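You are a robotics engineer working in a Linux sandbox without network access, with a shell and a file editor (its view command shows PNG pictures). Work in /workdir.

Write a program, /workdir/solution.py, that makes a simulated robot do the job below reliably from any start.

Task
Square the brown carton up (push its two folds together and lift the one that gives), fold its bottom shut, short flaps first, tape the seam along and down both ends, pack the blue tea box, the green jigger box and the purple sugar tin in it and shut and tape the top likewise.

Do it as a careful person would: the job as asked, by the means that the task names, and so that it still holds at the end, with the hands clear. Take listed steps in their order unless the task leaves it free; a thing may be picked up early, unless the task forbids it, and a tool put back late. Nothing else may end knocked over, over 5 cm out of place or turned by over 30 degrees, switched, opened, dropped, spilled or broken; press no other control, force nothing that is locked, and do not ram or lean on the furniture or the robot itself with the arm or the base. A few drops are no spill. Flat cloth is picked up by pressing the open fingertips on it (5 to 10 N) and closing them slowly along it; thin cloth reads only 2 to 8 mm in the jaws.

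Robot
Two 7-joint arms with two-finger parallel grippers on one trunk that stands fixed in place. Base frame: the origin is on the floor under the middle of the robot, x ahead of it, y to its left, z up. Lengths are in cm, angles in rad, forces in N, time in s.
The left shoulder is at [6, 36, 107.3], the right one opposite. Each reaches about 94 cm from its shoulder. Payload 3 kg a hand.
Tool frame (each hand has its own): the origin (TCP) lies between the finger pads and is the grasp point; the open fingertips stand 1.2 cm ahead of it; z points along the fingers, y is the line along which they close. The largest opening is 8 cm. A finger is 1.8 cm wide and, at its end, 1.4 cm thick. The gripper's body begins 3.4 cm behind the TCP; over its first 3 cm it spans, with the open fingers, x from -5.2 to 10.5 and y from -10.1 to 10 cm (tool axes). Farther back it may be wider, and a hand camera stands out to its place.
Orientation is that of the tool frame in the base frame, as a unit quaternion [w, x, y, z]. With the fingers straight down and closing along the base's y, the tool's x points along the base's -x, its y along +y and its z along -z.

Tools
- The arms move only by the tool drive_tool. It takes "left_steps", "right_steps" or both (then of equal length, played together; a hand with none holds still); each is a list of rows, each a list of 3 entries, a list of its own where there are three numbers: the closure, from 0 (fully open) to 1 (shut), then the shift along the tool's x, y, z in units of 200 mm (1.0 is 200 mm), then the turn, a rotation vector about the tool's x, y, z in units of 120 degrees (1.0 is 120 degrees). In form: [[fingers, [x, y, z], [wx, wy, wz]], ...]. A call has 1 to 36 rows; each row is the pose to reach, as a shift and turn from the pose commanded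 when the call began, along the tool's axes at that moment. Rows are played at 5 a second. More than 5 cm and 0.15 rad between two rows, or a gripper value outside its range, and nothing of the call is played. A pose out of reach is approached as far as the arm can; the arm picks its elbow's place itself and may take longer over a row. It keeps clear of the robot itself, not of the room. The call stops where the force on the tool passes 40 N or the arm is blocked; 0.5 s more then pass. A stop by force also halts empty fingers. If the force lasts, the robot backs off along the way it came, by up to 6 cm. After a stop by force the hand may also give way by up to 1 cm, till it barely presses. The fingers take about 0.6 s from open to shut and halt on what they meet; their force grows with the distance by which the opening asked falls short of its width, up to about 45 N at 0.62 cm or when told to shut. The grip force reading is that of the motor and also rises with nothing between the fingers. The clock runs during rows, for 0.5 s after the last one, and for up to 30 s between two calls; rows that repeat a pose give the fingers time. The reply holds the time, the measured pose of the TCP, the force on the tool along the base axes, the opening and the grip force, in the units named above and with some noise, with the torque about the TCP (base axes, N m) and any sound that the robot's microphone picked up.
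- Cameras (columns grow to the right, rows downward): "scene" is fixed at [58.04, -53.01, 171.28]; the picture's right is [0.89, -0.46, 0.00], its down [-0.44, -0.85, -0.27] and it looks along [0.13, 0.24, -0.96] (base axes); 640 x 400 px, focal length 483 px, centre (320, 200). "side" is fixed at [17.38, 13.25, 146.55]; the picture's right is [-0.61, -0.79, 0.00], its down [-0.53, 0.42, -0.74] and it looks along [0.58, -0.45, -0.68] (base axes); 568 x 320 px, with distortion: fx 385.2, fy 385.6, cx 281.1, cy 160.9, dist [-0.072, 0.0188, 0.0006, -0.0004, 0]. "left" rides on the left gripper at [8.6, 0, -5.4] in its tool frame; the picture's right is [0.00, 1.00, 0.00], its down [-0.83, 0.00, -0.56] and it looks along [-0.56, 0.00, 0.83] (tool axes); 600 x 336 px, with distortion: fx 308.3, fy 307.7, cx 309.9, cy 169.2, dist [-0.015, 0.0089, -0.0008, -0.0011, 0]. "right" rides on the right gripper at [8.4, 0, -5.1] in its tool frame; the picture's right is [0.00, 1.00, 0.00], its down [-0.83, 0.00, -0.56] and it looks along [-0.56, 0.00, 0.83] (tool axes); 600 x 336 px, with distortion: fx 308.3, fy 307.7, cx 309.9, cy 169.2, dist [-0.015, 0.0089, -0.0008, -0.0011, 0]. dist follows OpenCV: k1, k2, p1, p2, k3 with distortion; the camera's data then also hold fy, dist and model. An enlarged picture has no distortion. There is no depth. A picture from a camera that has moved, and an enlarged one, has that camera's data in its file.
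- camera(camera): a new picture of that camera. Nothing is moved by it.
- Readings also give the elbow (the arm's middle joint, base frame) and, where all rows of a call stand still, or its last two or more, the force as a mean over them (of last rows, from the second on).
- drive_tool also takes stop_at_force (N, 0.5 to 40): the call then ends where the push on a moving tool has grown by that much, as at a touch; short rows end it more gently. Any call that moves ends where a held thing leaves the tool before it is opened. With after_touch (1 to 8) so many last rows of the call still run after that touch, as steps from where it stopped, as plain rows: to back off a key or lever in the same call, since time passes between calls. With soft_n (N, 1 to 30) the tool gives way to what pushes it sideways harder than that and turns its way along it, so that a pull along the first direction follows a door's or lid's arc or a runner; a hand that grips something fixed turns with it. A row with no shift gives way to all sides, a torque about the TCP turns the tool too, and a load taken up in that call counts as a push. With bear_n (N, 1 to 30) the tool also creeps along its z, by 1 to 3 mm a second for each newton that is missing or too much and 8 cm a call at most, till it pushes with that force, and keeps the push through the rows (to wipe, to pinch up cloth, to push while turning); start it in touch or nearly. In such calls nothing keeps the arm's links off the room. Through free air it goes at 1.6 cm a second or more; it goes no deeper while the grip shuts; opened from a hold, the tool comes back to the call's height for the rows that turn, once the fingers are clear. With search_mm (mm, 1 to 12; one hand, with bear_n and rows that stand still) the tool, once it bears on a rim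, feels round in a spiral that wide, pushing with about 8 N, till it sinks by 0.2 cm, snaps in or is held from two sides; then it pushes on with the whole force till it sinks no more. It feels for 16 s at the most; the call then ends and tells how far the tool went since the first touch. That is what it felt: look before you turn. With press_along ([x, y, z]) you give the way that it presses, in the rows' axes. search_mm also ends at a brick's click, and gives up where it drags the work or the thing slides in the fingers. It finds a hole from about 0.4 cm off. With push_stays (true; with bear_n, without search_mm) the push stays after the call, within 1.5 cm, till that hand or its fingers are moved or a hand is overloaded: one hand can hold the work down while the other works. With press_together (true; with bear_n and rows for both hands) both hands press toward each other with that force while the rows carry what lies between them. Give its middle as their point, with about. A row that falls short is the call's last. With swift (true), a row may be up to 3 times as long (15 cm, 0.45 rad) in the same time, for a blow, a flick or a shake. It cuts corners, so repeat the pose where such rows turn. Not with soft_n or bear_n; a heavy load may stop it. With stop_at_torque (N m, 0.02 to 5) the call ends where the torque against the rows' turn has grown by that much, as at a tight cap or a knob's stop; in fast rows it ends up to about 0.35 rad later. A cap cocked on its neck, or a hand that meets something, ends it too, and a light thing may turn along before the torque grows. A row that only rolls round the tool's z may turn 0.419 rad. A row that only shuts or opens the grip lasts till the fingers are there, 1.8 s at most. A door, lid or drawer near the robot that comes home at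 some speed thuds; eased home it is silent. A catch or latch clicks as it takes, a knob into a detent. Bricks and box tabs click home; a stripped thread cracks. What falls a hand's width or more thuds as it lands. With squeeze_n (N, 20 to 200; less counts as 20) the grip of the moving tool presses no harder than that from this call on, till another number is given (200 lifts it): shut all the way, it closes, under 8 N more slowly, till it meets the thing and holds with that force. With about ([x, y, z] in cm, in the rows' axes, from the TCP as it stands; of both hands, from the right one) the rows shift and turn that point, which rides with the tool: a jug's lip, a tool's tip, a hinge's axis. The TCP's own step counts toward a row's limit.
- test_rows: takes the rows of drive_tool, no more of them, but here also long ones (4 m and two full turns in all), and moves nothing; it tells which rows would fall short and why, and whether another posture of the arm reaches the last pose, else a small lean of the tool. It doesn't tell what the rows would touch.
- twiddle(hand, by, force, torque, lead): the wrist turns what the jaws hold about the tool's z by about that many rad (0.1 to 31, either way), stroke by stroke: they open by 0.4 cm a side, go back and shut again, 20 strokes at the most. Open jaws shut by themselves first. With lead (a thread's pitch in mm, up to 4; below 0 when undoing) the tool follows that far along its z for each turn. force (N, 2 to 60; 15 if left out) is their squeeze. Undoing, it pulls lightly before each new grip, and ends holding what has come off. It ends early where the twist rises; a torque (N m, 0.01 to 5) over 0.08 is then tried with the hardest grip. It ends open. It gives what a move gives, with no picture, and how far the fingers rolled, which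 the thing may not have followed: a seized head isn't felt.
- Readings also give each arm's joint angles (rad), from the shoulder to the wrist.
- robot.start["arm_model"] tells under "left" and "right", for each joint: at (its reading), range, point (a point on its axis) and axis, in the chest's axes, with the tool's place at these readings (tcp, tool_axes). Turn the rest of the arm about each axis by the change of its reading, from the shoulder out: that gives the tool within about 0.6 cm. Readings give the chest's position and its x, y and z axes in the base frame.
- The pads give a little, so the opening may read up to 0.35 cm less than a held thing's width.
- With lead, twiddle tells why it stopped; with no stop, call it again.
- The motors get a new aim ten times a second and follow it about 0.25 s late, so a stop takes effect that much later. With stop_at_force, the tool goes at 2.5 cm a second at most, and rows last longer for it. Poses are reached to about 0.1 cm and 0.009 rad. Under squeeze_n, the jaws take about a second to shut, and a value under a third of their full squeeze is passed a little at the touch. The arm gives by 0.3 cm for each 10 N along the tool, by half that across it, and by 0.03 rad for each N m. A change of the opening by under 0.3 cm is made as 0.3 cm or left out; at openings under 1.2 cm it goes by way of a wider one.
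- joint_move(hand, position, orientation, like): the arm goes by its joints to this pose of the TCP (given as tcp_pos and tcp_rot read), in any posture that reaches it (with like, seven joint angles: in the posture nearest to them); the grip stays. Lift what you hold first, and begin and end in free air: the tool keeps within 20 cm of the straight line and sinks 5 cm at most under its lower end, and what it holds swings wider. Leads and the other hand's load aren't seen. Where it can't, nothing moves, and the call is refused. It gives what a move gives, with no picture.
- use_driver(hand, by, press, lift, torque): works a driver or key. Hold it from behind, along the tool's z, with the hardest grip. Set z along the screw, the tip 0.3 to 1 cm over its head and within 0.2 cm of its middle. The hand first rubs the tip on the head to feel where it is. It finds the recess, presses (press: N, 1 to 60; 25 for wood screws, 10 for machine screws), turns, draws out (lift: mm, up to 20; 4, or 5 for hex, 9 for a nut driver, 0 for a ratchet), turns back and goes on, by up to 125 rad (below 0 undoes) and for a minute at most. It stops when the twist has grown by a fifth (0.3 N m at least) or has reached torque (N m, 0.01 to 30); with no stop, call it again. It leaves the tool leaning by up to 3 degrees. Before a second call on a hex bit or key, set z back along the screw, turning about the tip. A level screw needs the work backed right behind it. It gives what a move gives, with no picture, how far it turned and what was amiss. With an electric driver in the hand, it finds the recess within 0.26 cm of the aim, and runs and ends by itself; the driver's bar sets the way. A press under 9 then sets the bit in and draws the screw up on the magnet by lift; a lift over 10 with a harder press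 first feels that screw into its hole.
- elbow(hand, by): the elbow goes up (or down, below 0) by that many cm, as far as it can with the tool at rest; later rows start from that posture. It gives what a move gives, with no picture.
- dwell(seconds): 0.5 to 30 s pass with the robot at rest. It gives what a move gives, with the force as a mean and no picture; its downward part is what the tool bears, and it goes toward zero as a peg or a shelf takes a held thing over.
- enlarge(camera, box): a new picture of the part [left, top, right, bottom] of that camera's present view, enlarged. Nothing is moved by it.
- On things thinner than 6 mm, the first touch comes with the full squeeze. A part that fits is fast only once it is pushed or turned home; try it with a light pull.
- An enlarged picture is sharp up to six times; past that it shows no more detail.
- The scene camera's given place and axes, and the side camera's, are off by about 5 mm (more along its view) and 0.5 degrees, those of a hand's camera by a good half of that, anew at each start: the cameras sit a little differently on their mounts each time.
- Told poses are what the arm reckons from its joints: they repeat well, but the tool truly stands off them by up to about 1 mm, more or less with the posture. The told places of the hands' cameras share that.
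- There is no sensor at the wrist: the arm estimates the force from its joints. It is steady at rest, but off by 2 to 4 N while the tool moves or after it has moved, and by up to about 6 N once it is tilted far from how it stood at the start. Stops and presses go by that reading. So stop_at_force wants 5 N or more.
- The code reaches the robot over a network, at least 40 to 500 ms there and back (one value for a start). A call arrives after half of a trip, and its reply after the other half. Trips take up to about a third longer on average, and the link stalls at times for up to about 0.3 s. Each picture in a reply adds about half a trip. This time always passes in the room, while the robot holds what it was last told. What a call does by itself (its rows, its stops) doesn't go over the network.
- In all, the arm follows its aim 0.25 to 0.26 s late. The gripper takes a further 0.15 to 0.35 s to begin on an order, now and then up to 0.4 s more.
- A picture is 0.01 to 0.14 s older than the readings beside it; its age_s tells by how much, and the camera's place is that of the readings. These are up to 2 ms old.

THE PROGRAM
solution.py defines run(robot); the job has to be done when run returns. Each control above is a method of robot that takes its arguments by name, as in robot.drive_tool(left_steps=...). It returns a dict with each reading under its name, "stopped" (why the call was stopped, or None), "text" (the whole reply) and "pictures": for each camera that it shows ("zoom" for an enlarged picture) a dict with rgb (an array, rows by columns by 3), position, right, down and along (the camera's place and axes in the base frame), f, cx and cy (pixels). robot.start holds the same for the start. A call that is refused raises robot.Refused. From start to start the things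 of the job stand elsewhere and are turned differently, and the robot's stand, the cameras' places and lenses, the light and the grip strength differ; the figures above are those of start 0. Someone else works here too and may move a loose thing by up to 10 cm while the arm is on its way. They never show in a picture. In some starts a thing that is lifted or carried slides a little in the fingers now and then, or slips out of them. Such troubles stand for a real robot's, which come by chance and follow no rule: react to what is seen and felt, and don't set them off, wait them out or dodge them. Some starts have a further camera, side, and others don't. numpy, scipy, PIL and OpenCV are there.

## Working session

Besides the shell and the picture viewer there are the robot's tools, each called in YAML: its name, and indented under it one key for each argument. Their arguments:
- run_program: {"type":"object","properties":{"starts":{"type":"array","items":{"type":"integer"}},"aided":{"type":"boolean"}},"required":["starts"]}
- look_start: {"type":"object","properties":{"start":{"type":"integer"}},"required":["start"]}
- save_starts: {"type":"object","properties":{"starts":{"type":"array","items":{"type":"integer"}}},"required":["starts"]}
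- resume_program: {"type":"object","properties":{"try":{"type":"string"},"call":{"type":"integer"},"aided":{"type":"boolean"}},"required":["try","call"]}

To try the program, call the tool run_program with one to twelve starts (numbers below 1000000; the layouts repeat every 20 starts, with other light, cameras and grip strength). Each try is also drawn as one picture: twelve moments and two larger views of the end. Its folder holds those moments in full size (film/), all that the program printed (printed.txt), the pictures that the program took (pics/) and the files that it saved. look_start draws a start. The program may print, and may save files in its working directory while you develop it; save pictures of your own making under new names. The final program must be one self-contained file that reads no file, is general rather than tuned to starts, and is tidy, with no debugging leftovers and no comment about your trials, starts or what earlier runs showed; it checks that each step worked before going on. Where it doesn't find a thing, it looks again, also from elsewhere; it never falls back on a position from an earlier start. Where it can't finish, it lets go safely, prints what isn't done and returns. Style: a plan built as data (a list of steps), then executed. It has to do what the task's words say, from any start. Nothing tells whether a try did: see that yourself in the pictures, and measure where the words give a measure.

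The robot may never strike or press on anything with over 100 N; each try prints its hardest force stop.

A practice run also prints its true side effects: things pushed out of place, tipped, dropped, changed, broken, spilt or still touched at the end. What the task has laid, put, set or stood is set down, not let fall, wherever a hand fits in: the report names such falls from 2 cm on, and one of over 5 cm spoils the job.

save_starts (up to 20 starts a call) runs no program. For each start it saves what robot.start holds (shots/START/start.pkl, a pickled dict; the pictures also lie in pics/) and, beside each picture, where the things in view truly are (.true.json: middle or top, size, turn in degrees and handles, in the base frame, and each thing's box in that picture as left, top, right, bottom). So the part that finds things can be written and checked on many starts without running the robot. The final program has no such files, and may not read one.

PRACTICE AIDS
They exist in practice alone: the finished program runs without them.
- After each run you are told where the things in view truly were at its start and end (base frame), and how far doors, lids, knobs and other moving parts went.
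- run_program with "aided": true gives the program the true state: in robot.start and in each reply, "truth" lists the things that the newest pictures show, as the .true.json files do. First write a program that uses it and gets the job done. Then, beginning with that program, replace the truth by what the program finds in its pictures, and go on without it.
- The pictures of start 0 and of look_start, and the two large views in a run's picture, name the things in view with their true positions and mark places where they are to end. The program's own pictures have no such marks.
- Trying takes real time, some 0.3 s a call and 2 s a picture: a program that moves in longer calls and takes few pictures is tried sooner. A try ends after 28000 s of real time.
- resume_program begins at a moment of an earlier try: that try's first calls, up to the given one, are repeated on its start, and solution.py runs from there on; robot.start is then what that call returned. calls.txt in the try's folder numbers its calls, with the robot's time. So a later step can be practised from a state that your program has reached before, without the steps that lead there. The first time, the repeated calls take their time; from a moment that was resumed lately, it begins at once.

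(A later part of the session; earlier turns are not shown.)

run_program:
  starts: [80,82,91,93,95,97]
  aided: true

```text
start 80: the program ran to its end; ended at 2125 s after 1133 calls; force stops 0; side effects: none; picture: runs/081_start80/film.png
truly, at the start (base frame, cm): brown carton middle [75.2, -37.3, 74.2], turned -153.0 degrees; blue tea box middle [61.9, -17.6, 76.1], turned 49.0 degrees; brown carton inside top [73.2, -33.3, 80.8], turned -153.0 degrees; green jigger box middle [68.7, 5.0, 76.1], turned -145.0 degrees; purple sugar tin middle [86.6, -13.1, 76.0], turned 132.0 degrees; brown carton right bottom flap middle [57.3, -37.4, 74.4], turned to -0.0 degrees (shut 90.0, open 0.0); brown carton back bottom flap middle [59.8, -35.7, 75.0], turned to 0.0 degrees (shut 90.0, open 0.0); brown carton right wall middle [60.9, -44.5, 74.4], turned to 2.0 degrees (shut 90.0, open 0.0); brown carton back wall middle [63.6, -43.2, 75.0], turned to 178.0 degrees (shut 90.0, open 0.0); brown carton front bottom flap middle [71.4, -29.8, 74.2], turned to 0.0 degrees (shut 90.0, open 0.0); brown carton right top flap middle [64.5, -51.7, 74.4], turned to -0.0 degrees (shut 90.0, open 0.0); brown carton back top flap middle [67.4, -50.7, 75.0], turned to 0.0 degrees (shut 90.0, open 0.0); brown carton left bottom flap middle [74.3, -28.8, 74.8], turned to 0.0 degrees (shut 90.0, open 0.0); brown carton left wall middle [77.9, -35.9, 74.8], turned to 2.0 degrees (shut 90.0, open 0.0)
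truly, at the end (base frame, cm): brown carton middle [54.9, -9.2, 85.6], turned -29.0 degrees; blue tea box middle [70.0, 24.8, 76.1], turned 90.0 degrees; brown carton inside top [58.2, -3.4, 90.1], turned -29.0 degrees; green jigger box middle [60.1, 24.7, 76.1], turned -90.0 degrees; purple sugar tin middle [79.9, 24.6, 76.0], turned -137.0 degrees; teal tape gun middle [64.6, -53.0, 78.9], turned 177.0 degrees; brown carton left bottom flap middle [52.8, -0.5, 90.3], turned to 90.4 degrees (shut 90.0, open 0.0); brown carton left wall middle [50.0, 1.3, 85.6], turned to 87.0 degrees (shut 90.0, open 0.0); brown carton back bottom flap middle [60.4, -0.7, 90.7], turned to 90.3 degrees (shut 90.0, open 0.0); brown carton back wall middle [62.0, 2.1, 85.6], turned to 93.0 degrees (shut 90.0, open 0.0); brown carton left top flap middle [50.0, 1.3, 77.7], turned to 0.0 degrees (shut 90.0, open 0.0); brown carton front bottom flap middle [56.5, -6.3, 90.7], turned to 90.3 degrees (shut 90.0, open 0.0); brown carton back top flap middle [62.0, 2.1, 77.3], turned to 1.0 degrees (shut 90.0, open 0.0); brown carton right bottom flap middle [64.1, -6.5, 90.3], turned to 90.0 degrees (shut 90.0, open 0.0)
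truly, parts that move: brown carton right bottom flap turns from 90 (shut) to 0 (open) degrees: -0 at the start, -0 to 147.2 on the way, 90 at the end; brown carton back bottom flap turns from 90 (shut) to 0 (open) degrees: 0 at the start, 0 to 90.4 on the way, 90.3 at the end; brown carton right wall turns from 90 (shut) to 0 (open) degrees: 2 at the start, 2 to 135 on the way, 87 at the end; brown carton back wall turns from 90 (shut) to 0 (open) degrees: 178 at the start, 45 to 178 on the way, 93 at the end; brown carton front bottom flap turns from 90 (shut) to 0 (open) degrees: 0 at the start, -0.1 to 90.4 on the way, 90.3 at the end; brown carton right top flap turns from 90 (shut) to 0 (open) degrees: -0 at the start, -0 to 1.3 on the way, 1.3 at the end; brown carton back top flap turns from 90 (shut) to 0 (open) degrees: 0 at the start, 0 to 1 on the way, 1 at the end; brown carton left bottom flap turns from 90 (shut) to 0 (open) degrees: 0 at the start, 0 to 149.9 on the way, 90.4 at the end
recover: the tape gun does not stay where it is seen
recover: the tape gun does not stay where it is seen
recover: the tape gun does not stay where it is seen
recover: the tape gun does not stay where it is seen
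drop 3 not recovered

start 82: the program ran to its end; ended at 1516 s after 911 calls; force stops 0; side effects: none; picture: runs/081_start82/film.png
truly, at the start (base frame, cm): brown carton middle [67.5, -24.5, 74.2], turned -83.0 degrees; blue tea box middle [86.3, 6.5, 76.1], turned -134.0 degrees; brown carton inside top [63.0, -25.0, 80.8], turned -83.0 degrees; green jigger box middle [74.1, 1.0, 76.1], turned -15.0 degrees; purple sugar tin middle [88.2, -6.2, 76.0], turned -175.0 degrees; brown carton back bottom flap middle [60.6, -38.3, 75.0], turned to 0.0 degrees (shut 90.0, open 0.0); brown carton front bottom flap middle [59.1, -25.4, 74.2], turned to 0.0 degrees (shut 90.0, open 0.0); brown carton back wall middle [68.9, -37.4, 75.0], turned to 178.0 degrees (shut 90.0, open 0.0); brown carton left bottom flap middle [59.2, -22.4, 74.8], turned to 0.0 degrees (shut 90.0, open 0.0); brown carton right wall middle [69.3, -40.4, 74.4], turned to 2.0 degrees (shut 90.0, open 0.0); brown carton left wall middle [67.1, -21.5, 74.8], turned to 2.0 degrees (shut 90.0, open 0.0); brown carton back top flap middle [77.3, -36.4, 75.0], turned to 0.0 degrees (shut 90.0, open 0.0); brown carton front top flap middle [75.8, -23.5, 74.2], turned to 0.0 degrees (shut 90.0, open 0.0); brown carton left top flap middle [75.1, -20.6, 74.8], turned to 0.0 degrees (shut 90.0, open 0.0)
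truly, at the end (base frame, cm): brown carton middle [61.4, -14.0, 85.6], turned -26.0 degrees; blue tea box middle [60.1, 25.0, 76.1], turned -88.0 degrees; brown carton inside top [64.3, -7.9, 90.1], turned -26.0 degrees; green jigger box middle [70.7, 24.9, 76.1], turned -90.0 degrees; purple sugar tin middle [80.7, 24.6, 76.0], turned -78.0 degrees; brown carton left wall middle [55.9, -3.9, 85.6], turned to 87.0 degrees (shut 90.0, open 0.0); brown carton left bottom flap middle [58.8, -5.5, 90.3], turned to 90.3 degrees (shut 90.0, open 0.0); brown carton front bottom flap middle [62.8, -11.0, 90.7], turned to 90.3 degrees (shut 90.0, open 0.0); brown carton back bottom flap middle [66.3, -5.2, 90.7], turned to 90.4 degrees (shut 90.0, open 0.0); brown carton back wall middle [67.8, -2.2, 85.6], turned to 93.0 degrees (shut 90.0, open 0.0)
truly, parts that move: brown carton back bottom flap turns from 90 (shut) to 0 (open) degrees: 0 at the start, 0 to 90.4 on the way, 90.4 at the end; brown carton front bottom flap turns from 90 (shut) to 0 (open) degrees: 0 at the start, -0.1 to 90.4 on the way, 90.3 at the end; brown carton back wall turns from 90 (shut) to 0 (open) degrees: 178 at the start, 45 to 178 on the way, 93 at the end; brown carton left bottom flap turns from 90 (shut) to 0 (open) degrees: 0 at the start, 0 to 147.8 on the way, 90.3 at the end; brown carton right wall turns from 90 (shut) to 0 (open) degrees: 2 at the start, 2 to 135 on the way, 87 at the end; brown carton left wall turns from 90 (shut) to 0 (open) degrees: 2 at the start, 2 to 135 on the way, 87 at the end; brown carton back top flap turns from 90 (shut) to 0 (open) degrees: 0 at the start, 0 to 6.3 on the way, 0.9 at the end; brown carton front top flap turns from 90 (shut) to 0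 (open) degrees: 0 at the start, -3 to 1.8 on the way, 1.4 at the end
step 1 call 72 ['hover', 'travel', 'play', 'need']
set the things aside: a move was stopped: stopped in row 1 (left hand): the held thing left the tool; the commanded pose is now the measured one
letting go: the purple sugar tin is not in the fingers
recover: a move was stopped: stopped in row 1 (right hand): the arm was blocked (forearm on something outside); the commanded pose is now the measured one
recover: a move was stopped: stopped in row 2 (right hand): the arm was blocked (forearm on something outside); the commanded pose is now the measured one
recover: a move was stopped: stopped in row 8 (right hand): the held thing left the tool; the commanded pose is now the measured one
recover: the tape gun does not stay where it is seen
recover: the tape gun does not stay where it is seen
recover: the tape gun does not stay where it is seen
drop 1 not recovered

start 91: the program ran to its end; ended at 1119 s after 669 calls; force stops 0; side effects: none; picture: runs/081_start91/film.png
truly, at the start (base frame, cm): brown carton middle [68.4, -25.7, 74.2], turned 47.0 degrees; blue tea box middle [66.3, -1.5, 76.1], turned 49.0 degrees; brown carton inside top [71.7, -28.7, 80.8], turned 47.0 degrees; green jigger box middle [72.6, 16.7, 76.1], turned -67.0 degrees; purple sugar tin middle [83.6, 6.4, 76.0], turned -66.0 degrees; brown carton left wall middle [66.4, -27.9, 74.8], turned to 2.0 degrees (shut 90.0, open 0.0); brown carton left top flap middle [60.5, -22.5, 74.8], turned to 0.0 degrees (shut 90.0, open 0.0); brown carton left bottom flap middle [72.3, -33.3, 74.8], turned to 0.0 degrees (shut 90.0, open 0.0); brown carton front top flap middle [62.2, -20.0, 74.2], turned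 to 0.0 degrees (shut 90.0, open 0.0); brown carton front bottom flap middle [74.6, -31.4, 74.2], turned to 0.0 degrees (shut 90.0, open 0.0); brown carton back wall middle [77.2, -16.1, 75.0], turned to 178.0 degrees (shut 90.0, open 0.0); brown carton back top flap middle [71.0, -10.5, 75.0], turned to 0.0 degrees (shut 90.0, open 0.0); brown carton back bottom flap middle [83.4, -21.8, 75.0], turned to 0.0 degrees (shut 90.0, open 0.0); teal tape gun middle [75.0, -60.1, 76.9], turned 10.0 degrees; brown carton right top flap middle [73.3, -8.5, 74.4], turned to -0.0 degrees (shut 90.0, open 0.0)
truly, at the end (base frame, cm): brown carton middle [51.4, -13.5, 85.6], turned -39.0 degrees; blue tea box middle [79.9, 25.2, 76.1], turned 90.0 degrees; brown carton inside top [55.6, -8.3, 90.1], turned -39.0 degrees; green jigger box middle [59.9, 25.3, 76.1], turned -90.0 degrees; purple sugar tin middle [70.0, 25.1, 76.0], turned 24.0 degrees; teal tape gun middle [66.3, -51.8, 76.9], turned -138.0 degrees; brown carton left bottom flap middle [50.8, -4.6, 90.3], turned to 91.0 degrees (shut 90.0, open 0.0); brown carton left wall middle [48.4, -2.4, 85.6], turned to 87.0 degrees (shut 90.0, open 0.0); brown carton front bottom flap middle [53.5, -10.9, 90.7], turned to 90.3 degrees (shut 90.0, open 0.0); brown carton right bottom flap middle [60.9, -12.4, 90.2], turned to 92.9 degrees (shut 90.0, open 0.0); brown carton back bottom flap middle [58.3, -6.1, 90.7], turned to 90.4 degrees (shut 90.0, open 0.0); brown carton back wall middle [60.3, -3.5, 85.6], turned to 93.0 degrees (shut 90.0, open 0.0); brown carton right wall middle [63.4, -14.6, 85.6], turned to 87.0 degrees (shut 90.0, open 0.0); brown carton left top flap middle [48.4, -2.4, 77.7], turned to 0.4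 degrees (shut 90.0, open 0.0); brown carton front top flap middle [51.5, -13.4, 77.3], turned to 1.7 degrees (shut 90.0, open 0.0)
truly, parts that move: brown carton left wall turns from 90 (shut) to 0 (open) degrees: 2 at the start, 2 to 135 on the way, 87 at the end; brown carton left top flap turns from 90 (shut) to 0 (open) degrees: 0 at the start, 0 to 0.5 on the way, 0.4 at the end; brown carton left bottom flap turns from 90 (shut) to 0 (open) degrees: 0 at the start, 0 to 150.4 on the way, 91 at the end; brown carton front top flap turns from 90 (shut) to 0 (open) degrees: 0 at the start, -0.2 to 1.7 on the way, 1.7 at the end; brown carton front bottom flap turns from 90 (shut) to 0 (open) degrees: 0 at the start, -0.6 to 90.4 on the way, 90.3 at the end; brown carton back wall turns from 90 (shut) to 0 (open) degrees: 178 at the start, 45 to 178 on the way, 93 at the end; brown carton back top flap turns from 90 (shut) to 0 (open) degrees: 0 at the start, -0.7 to 1.6 on the way, -0.7 at the end; brown carton back bottom flap turns from 90 (shut) to 0 (open) degrees: 0 at the start, 0 to 90.4 on the way, 90.4 at the end
step 7 call 243 ['tape_seam', 'take_gun', 'play', 'need']
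tape the bottom: a move was stopped: stopped in row 10 (right hand): the held thing left the tool; the commanded pose is now the measured one
recover: a move was stopped: stopped in row 6 (right hand): the held thing left the tool; the commanded pose is now the measured one
recover: a move was stopped: stopped in row 21 (right hand): the held thing left the tool; the commanded pose is now the measured one
recover: the tape gun does not stay where it is seen
recover: the tape gun does not stay where it is seen
drop 0 not recovered

start 93: the program ran to its end; ended at 1297 s after 805 calls; force stops 0; side effects: none; picture: runs/081_start93/film.png
truly, at the start (base frame, cm): brown carton middle [68.8, -19.4, 74.2], turned -73.0 degrees; blue tea box middle [85.7, -0.5, 76.1], turned 37.0 degrees; brown carton inside top [64.5, -20.7, 80.8], turned -73.0 degrees; green jigger box middle [73.2, 10.2, 76.1], turned -4.0 degrees; purple sugar tin middle [87.5, 18.5, 76.0], turned -33.0 degrees; brown carton left bottom flap middle [60.2, -18.8, 74.8], turned to 0.0 degrees (shut 90.0, open 0.0); brown carton front bottom flap middle [60.7, -21.8, 74.2], turned to 0.0 degrees (shut 90.0, open 0.0); brown carton back bottom flap middle [64.5, -34.2, 75.0], turned to 0.0 degrees (shut 90.0, open 0.0); brown carton left wall middle [67.9, -16.5, 74.8], turned to 2.0 degrees (shut 90.0, open 0.0); brown carton right bottom flap middle [65.8, -37.0, 74.4], turned to -0.0 degrees (shut 90.0, open 0.0); brown carton back wall middle [72.5, -31.8, 75.0], turned to 178.0 degrees (shut 90.0, open 0.0); brown carton left top flap middle [75.5, -14.2, 74.8], turned to 0.0 degrees (shut 90.0, open 0.0); brown carton right wall middle [73.4, -34.7, 74.4], turned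 to 2.0 degrees (shut 90.0, open 0.0); brown carton front top flap middle [76.8, -16.9, 74.2], turned to 0.0 degrees (shut 90.0, open 0.0); brown carton back top flap middle [80.6, -29.4, 75.0], turned to 0.0 degrees (shut 90.0, open 0.0)
truly, at the end (base frame, cm): brown carton middle [64.3, -15.4, 85.6], turned -20.0 degrees; blue tea box middle [80.3, 25.5, 76.1], turned 91.0 degrees; brown carton inside top [66.6, -9.1, 90.1], turned -20.0 degrees; green jigger box middle [70.7, 25.3, 76.1], turned -90.0 degrees; purple sugar tin middle [60.7, 25.2, 76.0], turned 57.0 degrees; teal tape gun middle [68.3, -54.1, 76.7], turned -77.0 degrees; brown carton front bottom flap middle [65.5, -12.3, 90.7], turned to 90.4 degrees (shut 90.0, open 0.0); brown carton left wall middle [57.8, -5.9, 85.6], turned to 87.0 degrees (shut 90.0, open 0.0); brown carton left bottom flap middle [60.8, -7.2, 90.2], turned to 92.3 degrees (shut 90.0, open 0.0)
truly, parts that move: brown carton left bottom flap turns from 90 (shut) to 0 (open) degrees: 0 at the start, 0 to 152.5 on the way, 92.3 at the end; brown carton front bottom flap turns from 90 (shut) to 0 (open) degrees: 0 at the start, -0.2 to 90.4 on the way, 90.4 at the end; brown carton back bottom flap turns from 90 (shut) to 0 (open) degrees: 0 at the start, 0 to 90.4 on the way, 90.4 at the end; brown carton left wall turns from 90 (shut) to 0 (open) degrees: 2 at the start, 2 to 135 on the way, 87 at the end; brown carton right bottom flap turns from 90 (shut) to 0 (open) degrees: -0 at the start, -0 to 151.8 on the way, 91.8 at the end; brown carton back wall turns from 90 (shut) to 0 (open) degrees: 178 at the start, 45 to 178 on the way, 93 at the end; brown carton left top flap turns from 90 (shut) to 0 (open)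 degrees: 0 at the start, 0 to 0 on the way, 0 at the end; brown carton right wall turns from 90 (shut) to 0 (open) degrees: 2 at the start, 2 to 135 on the way, 87 at the end
recover: the tape gun does not stay where it is seen
recover: the tape gun does not stay where it is seen
recover: the tape gun does not stay where it is seen
recover: the tape gun does not stay where it is seen
drop 1 not recovered

start 95: the program ran to its end; ended at 1109 s after 685 calls; force stops 1, the hardest at 40 N; side effects: kit tape gun on the floor; picture: runs/081_start95/film.png
truly, at the start (base frame, cm): brown carton middle [73.8, -23.4, 74.2], turned -97.0 degrees; blue tea box middle [77.0, -6.1, 76.1], turned -69.0 degrees; brown carton inside top [69.3, -22.8, 80.8], turned -97.0 degrees; green jigger box middle [88.0, -5.9, 76.1], turned 106.0 degrees; purple sugar tin middle [81.1, 13.5, 76.0], turned -109.0 degrees; brown carton back bottom flap middle [63.8, -35.2, 75.0], turned to 0.0 degrees (shut 90.0, open 0.0); brown carton right bottom flap middle [63.8, -38.2, 74.4], turned to -0.0 degrees (shut 90.0, open 0.0); brown carton front bottom flap middle [65.4, -22.3, 74.2], turned to 0.0 degrees (shut 90.0, open 0.0); brown carton left bottom flap middle [66.2, -19.4, 74.8], turned to 0.0 degrees (shut 90.0, open 0.0); brown carton back wall middle [72.1, -36.3, 75.0], turned to 178.0 degrees (shut 90.0, open 0.0); brown carton right wall middle [71.7, -39.3, 74.4], turned to 2.0 degrees (shut 90.0, open 0.0); brown carton left wall middle [74.1, -20.4, 74.8], turned to 2.0 degrees (shut 90.0, open 0.0); brown carton back top flap middle [80.4, -37.3, 75.0], turned to 0.0 degrees (shut 90.0, open 0.0)
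truly, at the end (base frame, cm): brown carton middle [69.5, -12.3, 85.6], turned -19.0 degrees; blue tea box middle [74.6, 25.2, 76.1], turned -90.0 degrees; brown carton inside top [71.6, -6.0, 90.1], turned -19.0 degrees; green jigger box middle [83.8, 24.9, 76.1], turned 90.0 degrees; purple sugar tin middle [65.7, 24.9, 76.0], turned -19.0 degrees; brown carton left wall middle [62.8, -2.9, 85.6], turned to 87.0 degrees (shut 90.0, open 0.0); brown carton left bottom flap middle [65.9, -4.2, 90.2], turned to 92.2 degrees (shut 90.0, open 0.0)
truly, parts that move: brown carton back bottom flap turns from 90 (shut) to 0 (open) degrees: 0 at the start, 0 to 90.4 on the way, 90.4 at the end; brown carton right bottom flap turns from 90 (shut) to 0 (open) degrees: -0 at the start, -0 to 151 on the way, 91.3 at the end; brown carton front bottom flap turns from 90 (shut) to 0 (open) degrees: 0 at the start, 0 to 90.4 on the way, 90.4 at the end; brown carton left bottom flap turns from 90 (shut) to 0 (open) degrees: 0 at the start, 0 to 152.8 on the way, 92.2 at the end; brown carton back wall turns from 90 (shut) to 0 (open) degrees: 178 at the start, 45 to 178 on the way, 93 at the end; brown carton right wall turns from 90 (shut) to 0 (open) degrees: 2 at the start, 2 to 135 on the way, 87 at the end; brown carton left wall turns from 90 (shut) to 0 (open) degrees: 2 at the start, 2 to 135 on the way, 87 at the end; brown carton back top flap turns from 90 (shut) to 0 (open) degrees: 0 at the start, 0 to 1.6 on the way, 1.6 at the end
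recover: a move was stopped: stopped in row 5 (right hand): the force on the tool passed its limit at 40 N (the readings are from after the stop); the commanded pose is now the measured one
recover: a move was stopped: stopped in row 11 (right hand): the held thing left the tool; the commanded pose is now the measured one
letting go: an arm fell short of its aim
recover: the tape gun is not to be seen
recover: the tape gun is not to be seen
recover: the tape gun is not to be seen
recover: the tape gun is not to be seen
drop 1 not recovered

start 97: the program ran to its end; ended at 2021 s after 1087 calls; force stops 0; side effects: none; picture: runs/081_start97/film.png
truly, at the start (base frame, cm): brown carton middle [76.9, -24.0, 74.2], turned -84.0 degrees; blue tea box middle [70.4, 6.1, 76.1], turned -34.0 degrees; brown carton inside top [72.5, -24.4, 80.8], turned -84.0 degrees; green jigger box middle [67.0, -6.3, 76.1], turned -176.0 degrees; purple sugar tin middle [81.1, 4.3, 76.0], turned -90.0 degrees; brown carton back bottom flap middle [69.8, -37.7, 75.0], turned to 0.0 degrees (shut 90.0, open 0.0); brown carton right bottom flap middle [70.5, -40.7, 74.4], turned to -0.0 degrees (shut 90.0, open 0.0); brown carton front bottom flap middle [68.6, -24.8, 74.2], turned to 0.0 degrees (shut 90.0, open 0.0); brown carton left bottom flap middle [68.7, -21.8, 74.8], turned to 0.0 degrees (shut 90.0, open 0.0); brown carton back wall middle [78.2, -36.9, 75.0], turned to 178.0 degrees (shut 90.0, open 0.0); brown carton right wall middle [78.5, -39.9, 74.4], turned to 2.0 degrees (shut 90.0, open 0.0); brown carton left wall middle [76.6, -21.0, 74.8], turned to 2.0 degrees (shut 90.0, open 0.0)
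truly, at the end (base frame, cm): brown carton middle [60.3, -13.3, 85.6], turned -28.0 degrees; blue tea box middle [60.0, 25.0, 76.1], turned -90.0 degrees; brown carton inside top [63.5, -7.5, 90.1], turned -28.0 degrees; green jigger box middle [79.9, 25.2, 76.1], turned -90.0 degrees; purple sugar tin middle [70.0, 24.7, 76.0], turned -1.0 degrees; teal tape gun middle [65.8, -53.5, 78.9], turned -175.0 degrees; brown carton left wall middle [55.3, -3.0, 85.6], turned to 87.0 degrees (shut 90.0, open 0.0); brown carton left bottom flap middle [58.1, -4.7, 90.3], turned to 90.3 degrees (shut 90.0, open 0.0); brown carton front bottom flap middle [61.9, -10.4, 90.7], turned to 90.3 degrees (shut 90.0, open 0.0); brown carton back bottom flap middle [65.7, -4.8, 90.7], turned to 90.4 degrees (shut 90.0, open 0.0); brown carton back wall middle [67.3, -1.9, 85.6], turned to 93.0 degrees (shut 90.0, open 0.0); brown carton left top flap middle [55.3, -3.0, 77.7], turned to 0.0 degrees (shut 90.0, open 0.0)
truly, parts that move: brown carton back bottom flap turns from 90 (shut) to 0 (open) degrees: 0 at the start, 0 to 90.4 on the way, 90.4 at the end; brown carton right bottom flap turns from 90 (shut) to 0 (open) degrees: -0 at the start, -0 to 149.3 on the way, 90.3 at the end; brown carton front bottom flap turns from 90 (shut) to 0 (open) degrees: 0 at the start, -0.1 to 90.4 on the way, 90.3 at the end; brown carton left bottom flap turns from 90 (shut) to 0 (open) degrees: 0 at the start, 0 to 149.6 on the way, 90.3 at the end; brown carton back wall turns from 90 (shut) to 0 (open) degrees: 178 at the start, 45 to 178 on the way, 93 at the end; brown carton right wall turns from 90 (shut) to 0 (open) degrees: 2 at the start, 2 to 135 on the way, 87 at the end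; brown carton left wall turns from 90 (shut) to 0 (open) degrees: 2 at the start, 2 to 135 on the way, 87 at the end; brown carton left top flap turns from 90 (shut) to 0 (open) degrees: 0 at the start, 0 to 0 on the way, 0 at the end
step 1 call 42 ['hover', 'rise', 'play', 'need']
set the things aside: a move was stopped: stopped in row 1 (left hand): the held thing left the tool; the commanded pose is now the measured one
letting go: the purple sugar tin is not in the fingers
recover: the tape gun does not stay where it is seen
recover: the tape gun does not stay where it is seen
recover: the tape gun does not stay where it is seen
recover: the tape gun does not stay where it is seen
drop 3 not recovered
```

```bash
cd /workdir
for s in 80 93 97; do echo "== $s"; sed -n '/DROP/,$p' runs/081_start$s/sight.txt | grep -v "seat" | cut -c1-135 | sed 's/ deg//; s/reck.*//' | awk '/TROUBLE/{n++} n<1{print} n==1&&/TROUBLE/{print}' ; done
```

```text
== 80
DROP far2 0.71 call 326
  #331 gun  None [0.61 0.95 0.86 -90.00 21.50]    5.3s
  #335 gun  None [0.61 0.95 0.85 -90.00 21.50]    5.2s
  #340 gun  None [0.55 0.95 0.95 -90.00 21.50]    5.6s
  #347 gun -90 (87.37, -23.60, 117.5) [0.70 0.97 0.66 -90.00 21.50] err +0.3 -0.5 -0 
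  #352 gun -90 (87.23, -23.40, 117.8) [0.72 0.95 0.63 -90.00 21.50]    5.2s
  #359 gun -90 (87.01, -23.71, 118.2) [0.78 0.97 0.00 -90.00 21.50] err -0.1 -0.6 +0 
  #370 gun 180 (78.51, -29.27, 121.8) [0.67 0.93 0.00 180.00 0.00]    4.7s
  #377 gun 180 (78.60, -29.29, 121.2) [0.55 0.82 0.42 180.00 0.00] err +0.4 -0.2 -4 
  #388 gun 180 (69.48, -45.81, 122.0) [0.63 0.96 0.00 180.00 0.00] err +0.5 -0.1 -3 
  #394 gun 180 (68.52, -45.93, 124.0) [0.93 0.46 0.00 180.00 0.00] err -0.3 +0.2 +0 
  #414 gun 0 (72.29, -57.73, -59.8) [0.85 0.97 0.39 0.00 0.00] err +0.1 -0.1 +0 
  #420 gun 0 (72.32, -58.08, -59.8) [0.95 0.57 0.00 0.00 0.00] err +0.1 -0.5 +0 
  #436 gun 0 (74.25, -71.00, 11.0) [0.87 0.97 0.00 0.00 0.00]    0.2s
  #441 gun 0 (74.44, -71.03, 10.5) [0.87 0.97 0.00 0.00 0.00] err +0.0 -0.3 +0 
  #447 gun 0 (74.78, -70.74, 10.0) [0.94 0.61 0.00 0.00 0.00] err +0.4 -0.0 +0 
DROP far2 0.65 call 454
  #459 gun -90 (85.23, -21.89, 141.2) [0.57 1.01 0.50 -90.00 21.50]    5.0s
  #464 gun -90 (85.47, -22.01, 140.8) [0.71 0.99 0.38 -90.00 21.50]    4.2s
  #471 gun -90 (85.50, -21.79, 141.2) [0.91 0.99 0.00 -90.00 21.50] err +0.1 -0.2 +1 
  #482 gun 180 (81.89, -26.29, 138.2) [0.64 0.88 0.10 180.00 0.00]    4.6s
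  #488 gun 180 (82.04, -25.92, 139.8) [0.44 0.93 0.56 180.00 0.00] err +0.5 +0.1 -2 
  #499 gun 180 (69.69, -44.52, 139.5) [0.65 0.97 0.00 180.00 0.00] err +0.3 -0.1 -2 
  #505 gun 180 (68.92, -44.45, 142.8) [0.93 0.44 0.00 180.00 0.00] err -0.5 -0.0 +1 
  #525 gun 0 (72.60, -57.62, -59.2) [0.85 0.96 0.39 0.00 0.00] err +0.1 -0.2 -0 
  #531 gun 0 (72.62, -57.91, -59.0) [0.95 0.57 0.00 0.00 0.00] err +0.1 -0.5 +0 
  #547 gun 0 (74.37, -70.92, 11.5) [0.86 0.97 0.00 0.00 0.00]    0.2s
  #552 gun 0 (74.61, -70.87, 10.8) [0.87 0.96 0.00 0.00 0.00] err +0.0 -0.4 -0 
  #558 gun 0 (74.95, -70.58, 10.8) [0.94 0.60 0.00 0.00 0.00] err +0.3 -0.1 -0 
DROP back 0.21 call 565
  #571 gun 0 (74.10, -17.42, -167.2) [0.55 0.97 0.48 0.00 0.00]    5.0s
  #576 gun 0 (73.96, -17.56, -166.5) [0.58 0.96 0.55 0.00 0.00]    4.9s
  #583 gun 0 (73.89, -17.28, -166.0) [0.80 0.95 0.00 0.00 0.00] err +0.1 +0.0 +1 
  #594 gun 0 (69.81, -37.73, -167.5) [0.48 0.93 0.36 0.00 0.00] err +0.3 -0.0 +0 
  #601 gun 0 (69.92, -37.67, -167.8) [0.97 0.61 0.00 0.00 0.00] err +0.4 +0.0 +0 
  #622 gun 0 (72.73, -57.11, -59.8) [0.84 0.96 0.39 0.00 0.00] err +0.1 -0.2 +0 
  #628 gun 0 (72.75, -57.38, -59.8) [0.95 0.57 0.00 0.00 0.00] err +0.2 -0.5 +0 
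  #645 gun 0 (74.31, -70.86, 10.8) [0.86 0.97 0.00 0.00 0.00]    0.2s
  #650 gun 0 (74.50, -70.86, 10.5) [0.87 0.96 0.00 0.00 0.00] err +0.0 -0.4 +0 
  #656 gun 0 (74.84, -70.54, 10.5) [0.94 0.60 0.00 0.00 0.00] err +0.3 -0.0 +0 
DROP far1 0.11 call 662
  #668 gun  None [0.62 0.98 0.88 -90.00 21.50] true (68.50, -39.50, 159.0) 
  #672 gun  None [0.62 0.99 0.89 -90.00 21.50] true (68.50, -39.50, 159.0) 
  #677 gun  None [0.61 0.98 0.89 -90.00 21.50]    4.9s
  #684 gun  None [0.68 0.98 0.81 -90.00 21.50] true (68.50, -39.50, 159.0) 
  #689 gun -90 (68.68, -39.73, 159.0) [0.90 0.99 0.70 -90.00 21.50] err +0.2 -0.2 +0 
  #694 gun -90 (68.68, -39.73, 159.0) [0.90 0.99 0.00 -90.00 21.50] err +0.2 -0.2 +0 
  #700 gun -90 (68.41, -40.01, 159.2) [0.51 0.89 0.04 -90.00 21.50] err -0.1 -0.5 +0 
  #708 gun -90 (66.30, -46.47, 168.0) [0.87 0.97 0.73 -90.00 21.50] err +0.2 -0.3 +0 
  #714 gun -90 (65.89, -46.64, 167.2) [0.57 0.91 0.02 -90.00 21.50] err -0.2 -0.4 -1 
  #722 gun -90 (65.00, -53.19, -183.5) [0.69 0.96 0.74 -90.00 21.50] err +0.4 -0.2 -0 
  #728 gun  None [0.32 0.74 0.76 -90.00 21.50] true (64.60, -53.00, 177.0) 
  #732 gun  None [0.32 0.74 0.75 -90.00 21.50] true (64.60, -53.00, 177.0) 
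  #738 gun -90 (64.64, -53.45, -182.2) [0.69 0.95 0.60 -90.00 21.50] err +0.0 -0.5 +1 
  #744 gun  None [0.25 0.79 0.69 -90.00 21.50] true (64.60, -53.00, 177.0) 
  #748 gun  None [0.29 0.77 0.79 -90.00 21.50] true (64.60, -53.00, 177.0) 
  #754 gun -90 (64.64, -53.45, -182.5) [0.69 0.94 0.60 -90.00 21.50] err +0.0 -0.5 +0 
  #760 gun  None [0.27 0.76 0.75 -90.00 21.50] true (64.60, -53.00, 177.0) 
  #764 gun  None [0.25 0.77 0.72 -90.00 21.50] true (64.60, -53.00, 177.0) 
  #770 gun -90 (64.64, -53.45, -182.5) [0.69 0.94 0.60 -90.00 21.50] err +0.0 -0.5 +0 
  #776 gun  None [0.29 0.76 0.84 -90.00 21.50] true (64.60, -53.00, 177.0) 
  #780 gun  None [0.26 0.75 0.73 -90.00 21.50] true (64.60, -53.00, 177.0) 
  #786 gun -90 (64.64, -53.45, -182.5) [0.69 0.94 0.60 -90.00 21.50] err +0.0 -0.5 +0 
  #792 gun  None [0.24 0.77 0.67 -90.00 21.50] true (64.60, -53.00, 177.0) 
  #796 gun  None [0.22 0.84 0.57 -90.00 21.50] true (64.60, -53.00, 177.0) 
  #802 gun -90 (64.64, -53.45, -182.5) [0.69 0.94 0.60 -90.00 21.50] err +0.0 -0.5 +0 
  #808 gun  None [0.24 0.78 0.69 -90.00 21.50] true (64.60, -53.00, 177.0) 
  #812 gun  None [0.23 0.78 0.65 -90.00 21.50] true (64.60, -53.00, 177.0) 
  #818 gun -90 (64.64, -53.45, -182.5) [0.68 0.94 0.60 -90.00 21.50] err +0.0 -0.5 +0 
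  TROUBLE 818 Trouble('the tape gun does not stay where it is seen') ['put_gun_back', 'take_gun', 'find_gun', 'topple_gun', 'close_in_o
== 93
DROP back 0.74 call 283
  #288 gun 0 (68.41, -37.98, 143.8) [0.67 0.96 0.39 0.00 0.00] err +0.3 -0.2 -0 
  #293 gun 0 (68.41, -37.98, 143.8) [0.78 0.97 0.00 0.00 0.00] err +0.3 -0.2 -0 
  #299 gun 0 (68.58, -38.57, 144.8) [0.97 0.57 0.00 0.00 0.00] err +0.5 -0.8 +1 
  #319 gun 0 (73.34, -57.32, -58.8) [0.78 0.97 0.39 0.00 0.00] err +0.6 -0.1 +1 
  #325 gun 0 (72.97, -57.73, -59.5) [0.97 0.55 0.00 0.00 0.00] err +0.3 -0.5 +0 
  #342 gun 0 (80.20, -60.69, 10.5) [0.80 0.92 0.00 0.00 0.00]    0.2s
  #347 gun 0 (80.66, -60.42, 11.2) [0.81 0.94 0.00 0.00 0.00] err +0.7 -0.0 +0 
  #353 gun 0 (80.47, -60.42, 10.8) [0.95 0.53 0.00 0.00 0.00] err +0.5 -0.0 -0 
DROP down 0.9 call 359
  #365 gun  None [0.27 0.99 0.89 180.00 0.00] true (71.30, -42.30, -85.0) 
  #369 gun 180 (71.86, -42.17, -83.8) [0.63 0.97 0.40 180.00 0.00] err +0.3 -0.1 +1 
  #374 gun 180 (71.96, -41.98, -85.2) [0.63 0.98 0.26 180.00 0.00] err +0.2 +0.0 +1 
  #381 gun 180 (72.47, -41.06, -85.2) [0.75 0.85 0.00 180.00 0.00] err -0.0 +0.7 +1 
  #392 gun 180 (68.61, -54.17, -76.0) [0.74 0.97 0.00 180.00 0.00] err +0.3 -0.1 +1 
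  #399 gun  None [0.98 0.07 0.00 180.00 0.00] true (68.30, -54.10, -77.0) 
  #403 gun  None [0.98 0.07 0.00 180.00 0.00] true (68.30, -54.10, -77.0) 
  #410 gun 180 (68.79, -54.12, -74.0) [0.77 0.95 0.00 180.00 0.00] err +0.5 -0.0 +3 
  #416 gun  None [0.98 0.07 0.00 180.00 0.00] true (68.30, -54.10, -77.0) 
  #420 gun  None [0.98 0.07 0.00 180.00 0.00] true (68.30, -54.10, -77.0) 
  #426 gun 180 (68.68, -54.09, -74.2) [0.77 0.95 0.00 180.00 0.00] err +0.4 +0.0 +3 
  #432 gun  None [0.98 0.07 0.00 180.00 0.00] true (68.30, -54.10, -77.0) 
  #436 gun  None [0.98 0.07 0.00 180.00 0.00] true (68.30, -54.10, -77.0) 
  #442 gun 180 (68.68, -54.09, -74.2) [0.76 0.95 0.00 180.00 0.00] err +0.4 +0.0 +3 
  #448 gun  None [0.98 0.07 0.00 180.00 0.00] true (68.30, -54.10, -77.0) 
  #452 gun  None [0.98 0.07 0.00 180.00 0.00] true (68.30, -54.10, -77.0) 
  #458 gun 180 (68.73, -54.14, -74.0) [0.76 0.96 0.00 180.00 0.00] err +0.4 -0.0 +3 
  #464 gun  None [0.98 0.07 0.00 180.00 0.00] true (68.30, -54.10, -77.0) 
  #468 gun  None [0.98 0.07 0.00 180.00 0.00] true (68.30, -54.10, -77.0) 
  #474 gun 180 (68.67, -54.03, -74.2) [0.77 0.95 0.00 180.00 0.00] err +0.4 +0.1 +3 
  #480 gun  None [0.98 0.07 0.00 180.00 0.00] true (68.30, -54.10, -77.0) 
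  #484 gun  None [0.98 0.07 0.00 180.00 0.00] true (68.30, -54.10, -77.0) 
  #490 gun 180 (68.68, -54.09, -74.2) [0.76 0.95 0.00 180.00 0.00] err +0.4 +0.0 +3 
  TROUBLE 490 Trouble('the tape gun does not stay where it is seen') ['put_gun_back', 'take_gun', 'find_gun', 'swing_gun', 'grip_handle
== 97
DROP far2 0.49 call 303
  #308 gun -90 (91.60, -21.73, -195.0) [0.60 0.96 0.00 -90.00 -17.00]    5.0s
  #313 gun -90 (92.01, -21.21, -198.8) [0.77 0.95 0.00 -90.00 -17.00]    0.2s
  #320 gun -90 (91.61, -21.59, -195.5) [0.82 0.64 0.00 -90.00 -17.00] err -0.2 -0.1 +0 
  #331 gun 180 (85.32, -34.44, 121.8) [0.65 0.99 0.00 180.00 0.00]    4.9s
  #338 gun 180 (85.37, -35.13, 119.8) [0.40 0.94 0.00 180.00 0.00] err +0.3 -0.1 -4 
  #350 gun 180 (69.25, -45.35, 121.5) [0.68 0.94 0.00 180.00 0.00] err -0.1 +0.3 -2 
  #356 gun 180 (69.07, -45.26, 124.2) [0.96 0.53 0.00 180.00 0.00] err -0.2 +0.3 +0 
  #376 gun 0 (72.38, -57.37, -59.8) [0.85 0.96 0.39 0.00 0.00] err -0.0 +0.1 +0 
  #382 gun 0 (72.67, -57.93, -59.5) [0.96 0.55 0.00 0.00 0.00] err +0.3 -0.4 +0 
  #398 gun 0 (74.18, -65.44, 10.8) [0.85 0.95 0.00 0.00 0.00]    0.2s
  #403 gun 0 (74.42, -65.37, 10.5) [0.86 0.96 0.00 0.00 0.00] err -0.1 -0.1 +0 
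  #409 gun 0 (74.98, -64.91, 11.2) [0.94 0.66 0.00 0.00 0.00] err +0.5 +0.4 +1 
DROP far1 0.8 call 415
  #420 gun -90 (82.51, -29.99, 167.8) [0.54 0.97 0.54 -90.00 21.50]    5.4s
  #425 gun -90 (83.03, -29.21, 162.8) [0.73 0.94 0.55 -90.00 21.50]    4.5s
  #432 gun -90 (83.19, -29.31, 166.8) [0.81 0.98 0.00 -90.00 21.50] err +0.3 -0.0 +2 
  #443 gun 180 (74.93, -36.83, 133.5) [0.66 0.95 0.00 180.00 0.00] err -0.1 +0.4 -4 
  #449 gun 180 (74.42, -37.25, 136.8) [0.97 0.54 0.00 180.00 0.00] err -0.3 +0.5 -0 
  #469 gun 0 (72.32, -57.36, -60.2) [0.85 0.97 0.39 0.00 0.00] err -0.1 +0.1 -0 
  #475 gun 0 (72.61, -57.92, -60.0) [0.96 0.58 0.00 0.00 0.00] err +0.2 -0.4 +0 
  #492 gun 0 (74.30, -65.39, 11.8) [0.84 0.95 0.00 0.00 0.00]    0.2s
  #497 gun 0 (74.54, -65.31, 11.5) [0.85 0.96 0.00 0.00 0.00] err -0.1 -0.0 +0 
  #503 gun 0 (74.99, -64.94, 11.8) [0.93 0.63 0.00 0.00 0.00] err +0.4 +0.4 +1 
DROP far1 0.74 call 509
  #515 gun  None [0.29 0.96 0.71 0.00 0.00]    4.4s
  #519 gun  None [0.29 0.96 0.69 0.00 0.00]    4.4s
  #524 gun  None [0.13 0.99 0.68 0.00 0.00]    4.8s
  #531 gun 0 (74.37, -20.15, -140.0) [0.40 0.98 0.67 0.00 0.00] err +0.3 +0.2 +0 
  #536 gun 0 (74.13, -19.87, -140.0) [0.41 0.96 0.66 0.00 0.00]    4.3s
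  #543 gun 0 (74.04, -20.16, -138.5) [0.67 0.97 0.72 0.00 0.00] err -0.1 +0.2 +2 
  #553 gun 0 (71.44, -30.44, -137.0) [0.59 0.93 0.37 0.00 0.00] err -0.2 +0.5 +1 
  #560 gun 0 (71.48, -30.67, -135.8) [0.76 0.91 0.00 0.00 0.00] err -0.1 +0.2 +2 
  #571 gun 0 (68.21, -51.13, -135.2) [0.77 0.95 0.41 0.00 0.00] err +0.0 +0.2 +1 
  #578 gun 0 (68.59, -50.98, -134.8) [0.94 0.59 0.00 0.00 0.00] err +0.4 +0.3 +1 
  #598 gun 0 (72.68, -57.09, -60.2) [0.84 0.96 0.39 0.00 0.00] err +0.1 +0.1 -0 
  #604 gun 0 (72.81, -57.52, -59.5) [0.96 0.56 0.00 0.00 0.00] err +0.2 -0.3 +0 
  #621 gun 0 (74.28, -65.33, 11.2) [0.84 0.93 0.00 0.00 0.00]    0.2s
  #626 gun 0 (74.52, -65.22, 10.8) [0.85 0.96 0.00 0.00 0.00] err +0.0 -0.0 +1 
  #632 gun 0 (75.01, -64.80, 11.8) [0.94 0.66 0.00 0.00 0.00] err +0.5 +0.4 +2 
DROP far1 0.19 call 638
  #643 gun -90 (67.95, -39.95, 164.5) [0.43 0.98 0.65 -90.00 21.50] err -0.2 -0.0 +0 
  #648 gun -90 (68.04, -39.65, 164.5) [0.88 0.97 0.00 -90.00 21.50] err -0.2 +0.3 +0 
  #654 gun -90 (67.78, -40.35, 164.0) [0.49 0.95 0.00 -90.00 21.50] err -0.4 -0.5 +0 
  #662 gun -90 (66.55, -46.36, -184.5) [0.76 0.94 0.61 -90.00 21.50] err +0.1 +0.3 +0 
  #668 gun -90 (66.07, -47.10, -185.5) [0.53 0.94 0.10 -90.00 21.50] err -0.4 -0.4 -0 
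  #676 gun -90 (65.64, -53.00, -176.5) [0.65 0.98 0.56 -90.00 21.50] err -0.2 +0.5 -2 
  #682 gun  None [0.34 0.93 0.50 -90.00 21.50] true (65.80, -53.50, -175.0) 
  #686 gun  None [0.33 0.94 0.47 -90.00 21.50] true (65.80, -53.50, -175.0) 
  #692 gun -90 (65.65, -53.81, -174.0) [0.57 0.97 0.34 -90.00 21.50] err -0.1 -0.3 +1 
  #698 gun  None [0.26 0.93 0.63 -90.00 21.50] true (65.80, -53.50, -175.0) 
  #702 gun  None [0.28 0.93 0.68 -90.00 21.50] true (65.80, -53.50, -175.0) 
  #708 gun -90 (65.65, -53.81, -173.8) [0.57 0.96 0.33 -90.00 21.50] err -0.1 -0.3 +1 
  #714 gun  None [0.23 0.93 0.53 -90.00 21.50] true (65.80, -53.50, -175.0) 
  #718 gun  None [0.25 0.92 0.58 -90.00 21.50] true (65.80, -53.50, -175.0) 
  #724 gun -90 (65.60, -53.89, -174.0) [0.56 0.97 0.34 -90.00 21.50] err -0.2 -0.4 +1 
  #730 gun  None [0.26 0.94 0.62 -90.00 21.50] true (65.80, -53.50, -175.0) 
  #734 gun  None [0.24 0.93 0.57 -90.00 21.50] true (65.80, -53.50, -175.0) 
  #740 gun -90 (65.60, -53.86, -173.8) [0.55 0.97 0.33 -90.00 21.50] err -0.2 -0.4 +1 
  #746 gun  None [0.22 0.93 0.50 -90.00 21.50] true (65.80, -53.50, -175.0) 
  #750 gun  None [0.25 0.94 0.65 -90.00 21.50] true (65.80, -53.50, -175.0) 
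  #756 gun -90 (65.72, -53.86, -175.0) [0.57 0.95 0.34 -90.00 21.50] err -0.1 -0.4 +0 
  #762 gun  None [0.23 0.93 0.49 -90.00 21.50] true (65.80, -53.50, -175.0) 
  #766 gun  None [0.24 0.94 0.52 -90.00 21.50] true (65.80, -53.50, -175.0) 
  #772 gun -90 (65.65, -53.81, -173.8) [0.56 0.96 0.34 -90.00 21.50] err -0.1 -0.3 +1 
  TROUBLE 772 Trouble('the tape gun does not stay where it is seen') ['put_gun_back', 'take_gun', 'find_gun', 'topple_gun', 'close_in_o
```

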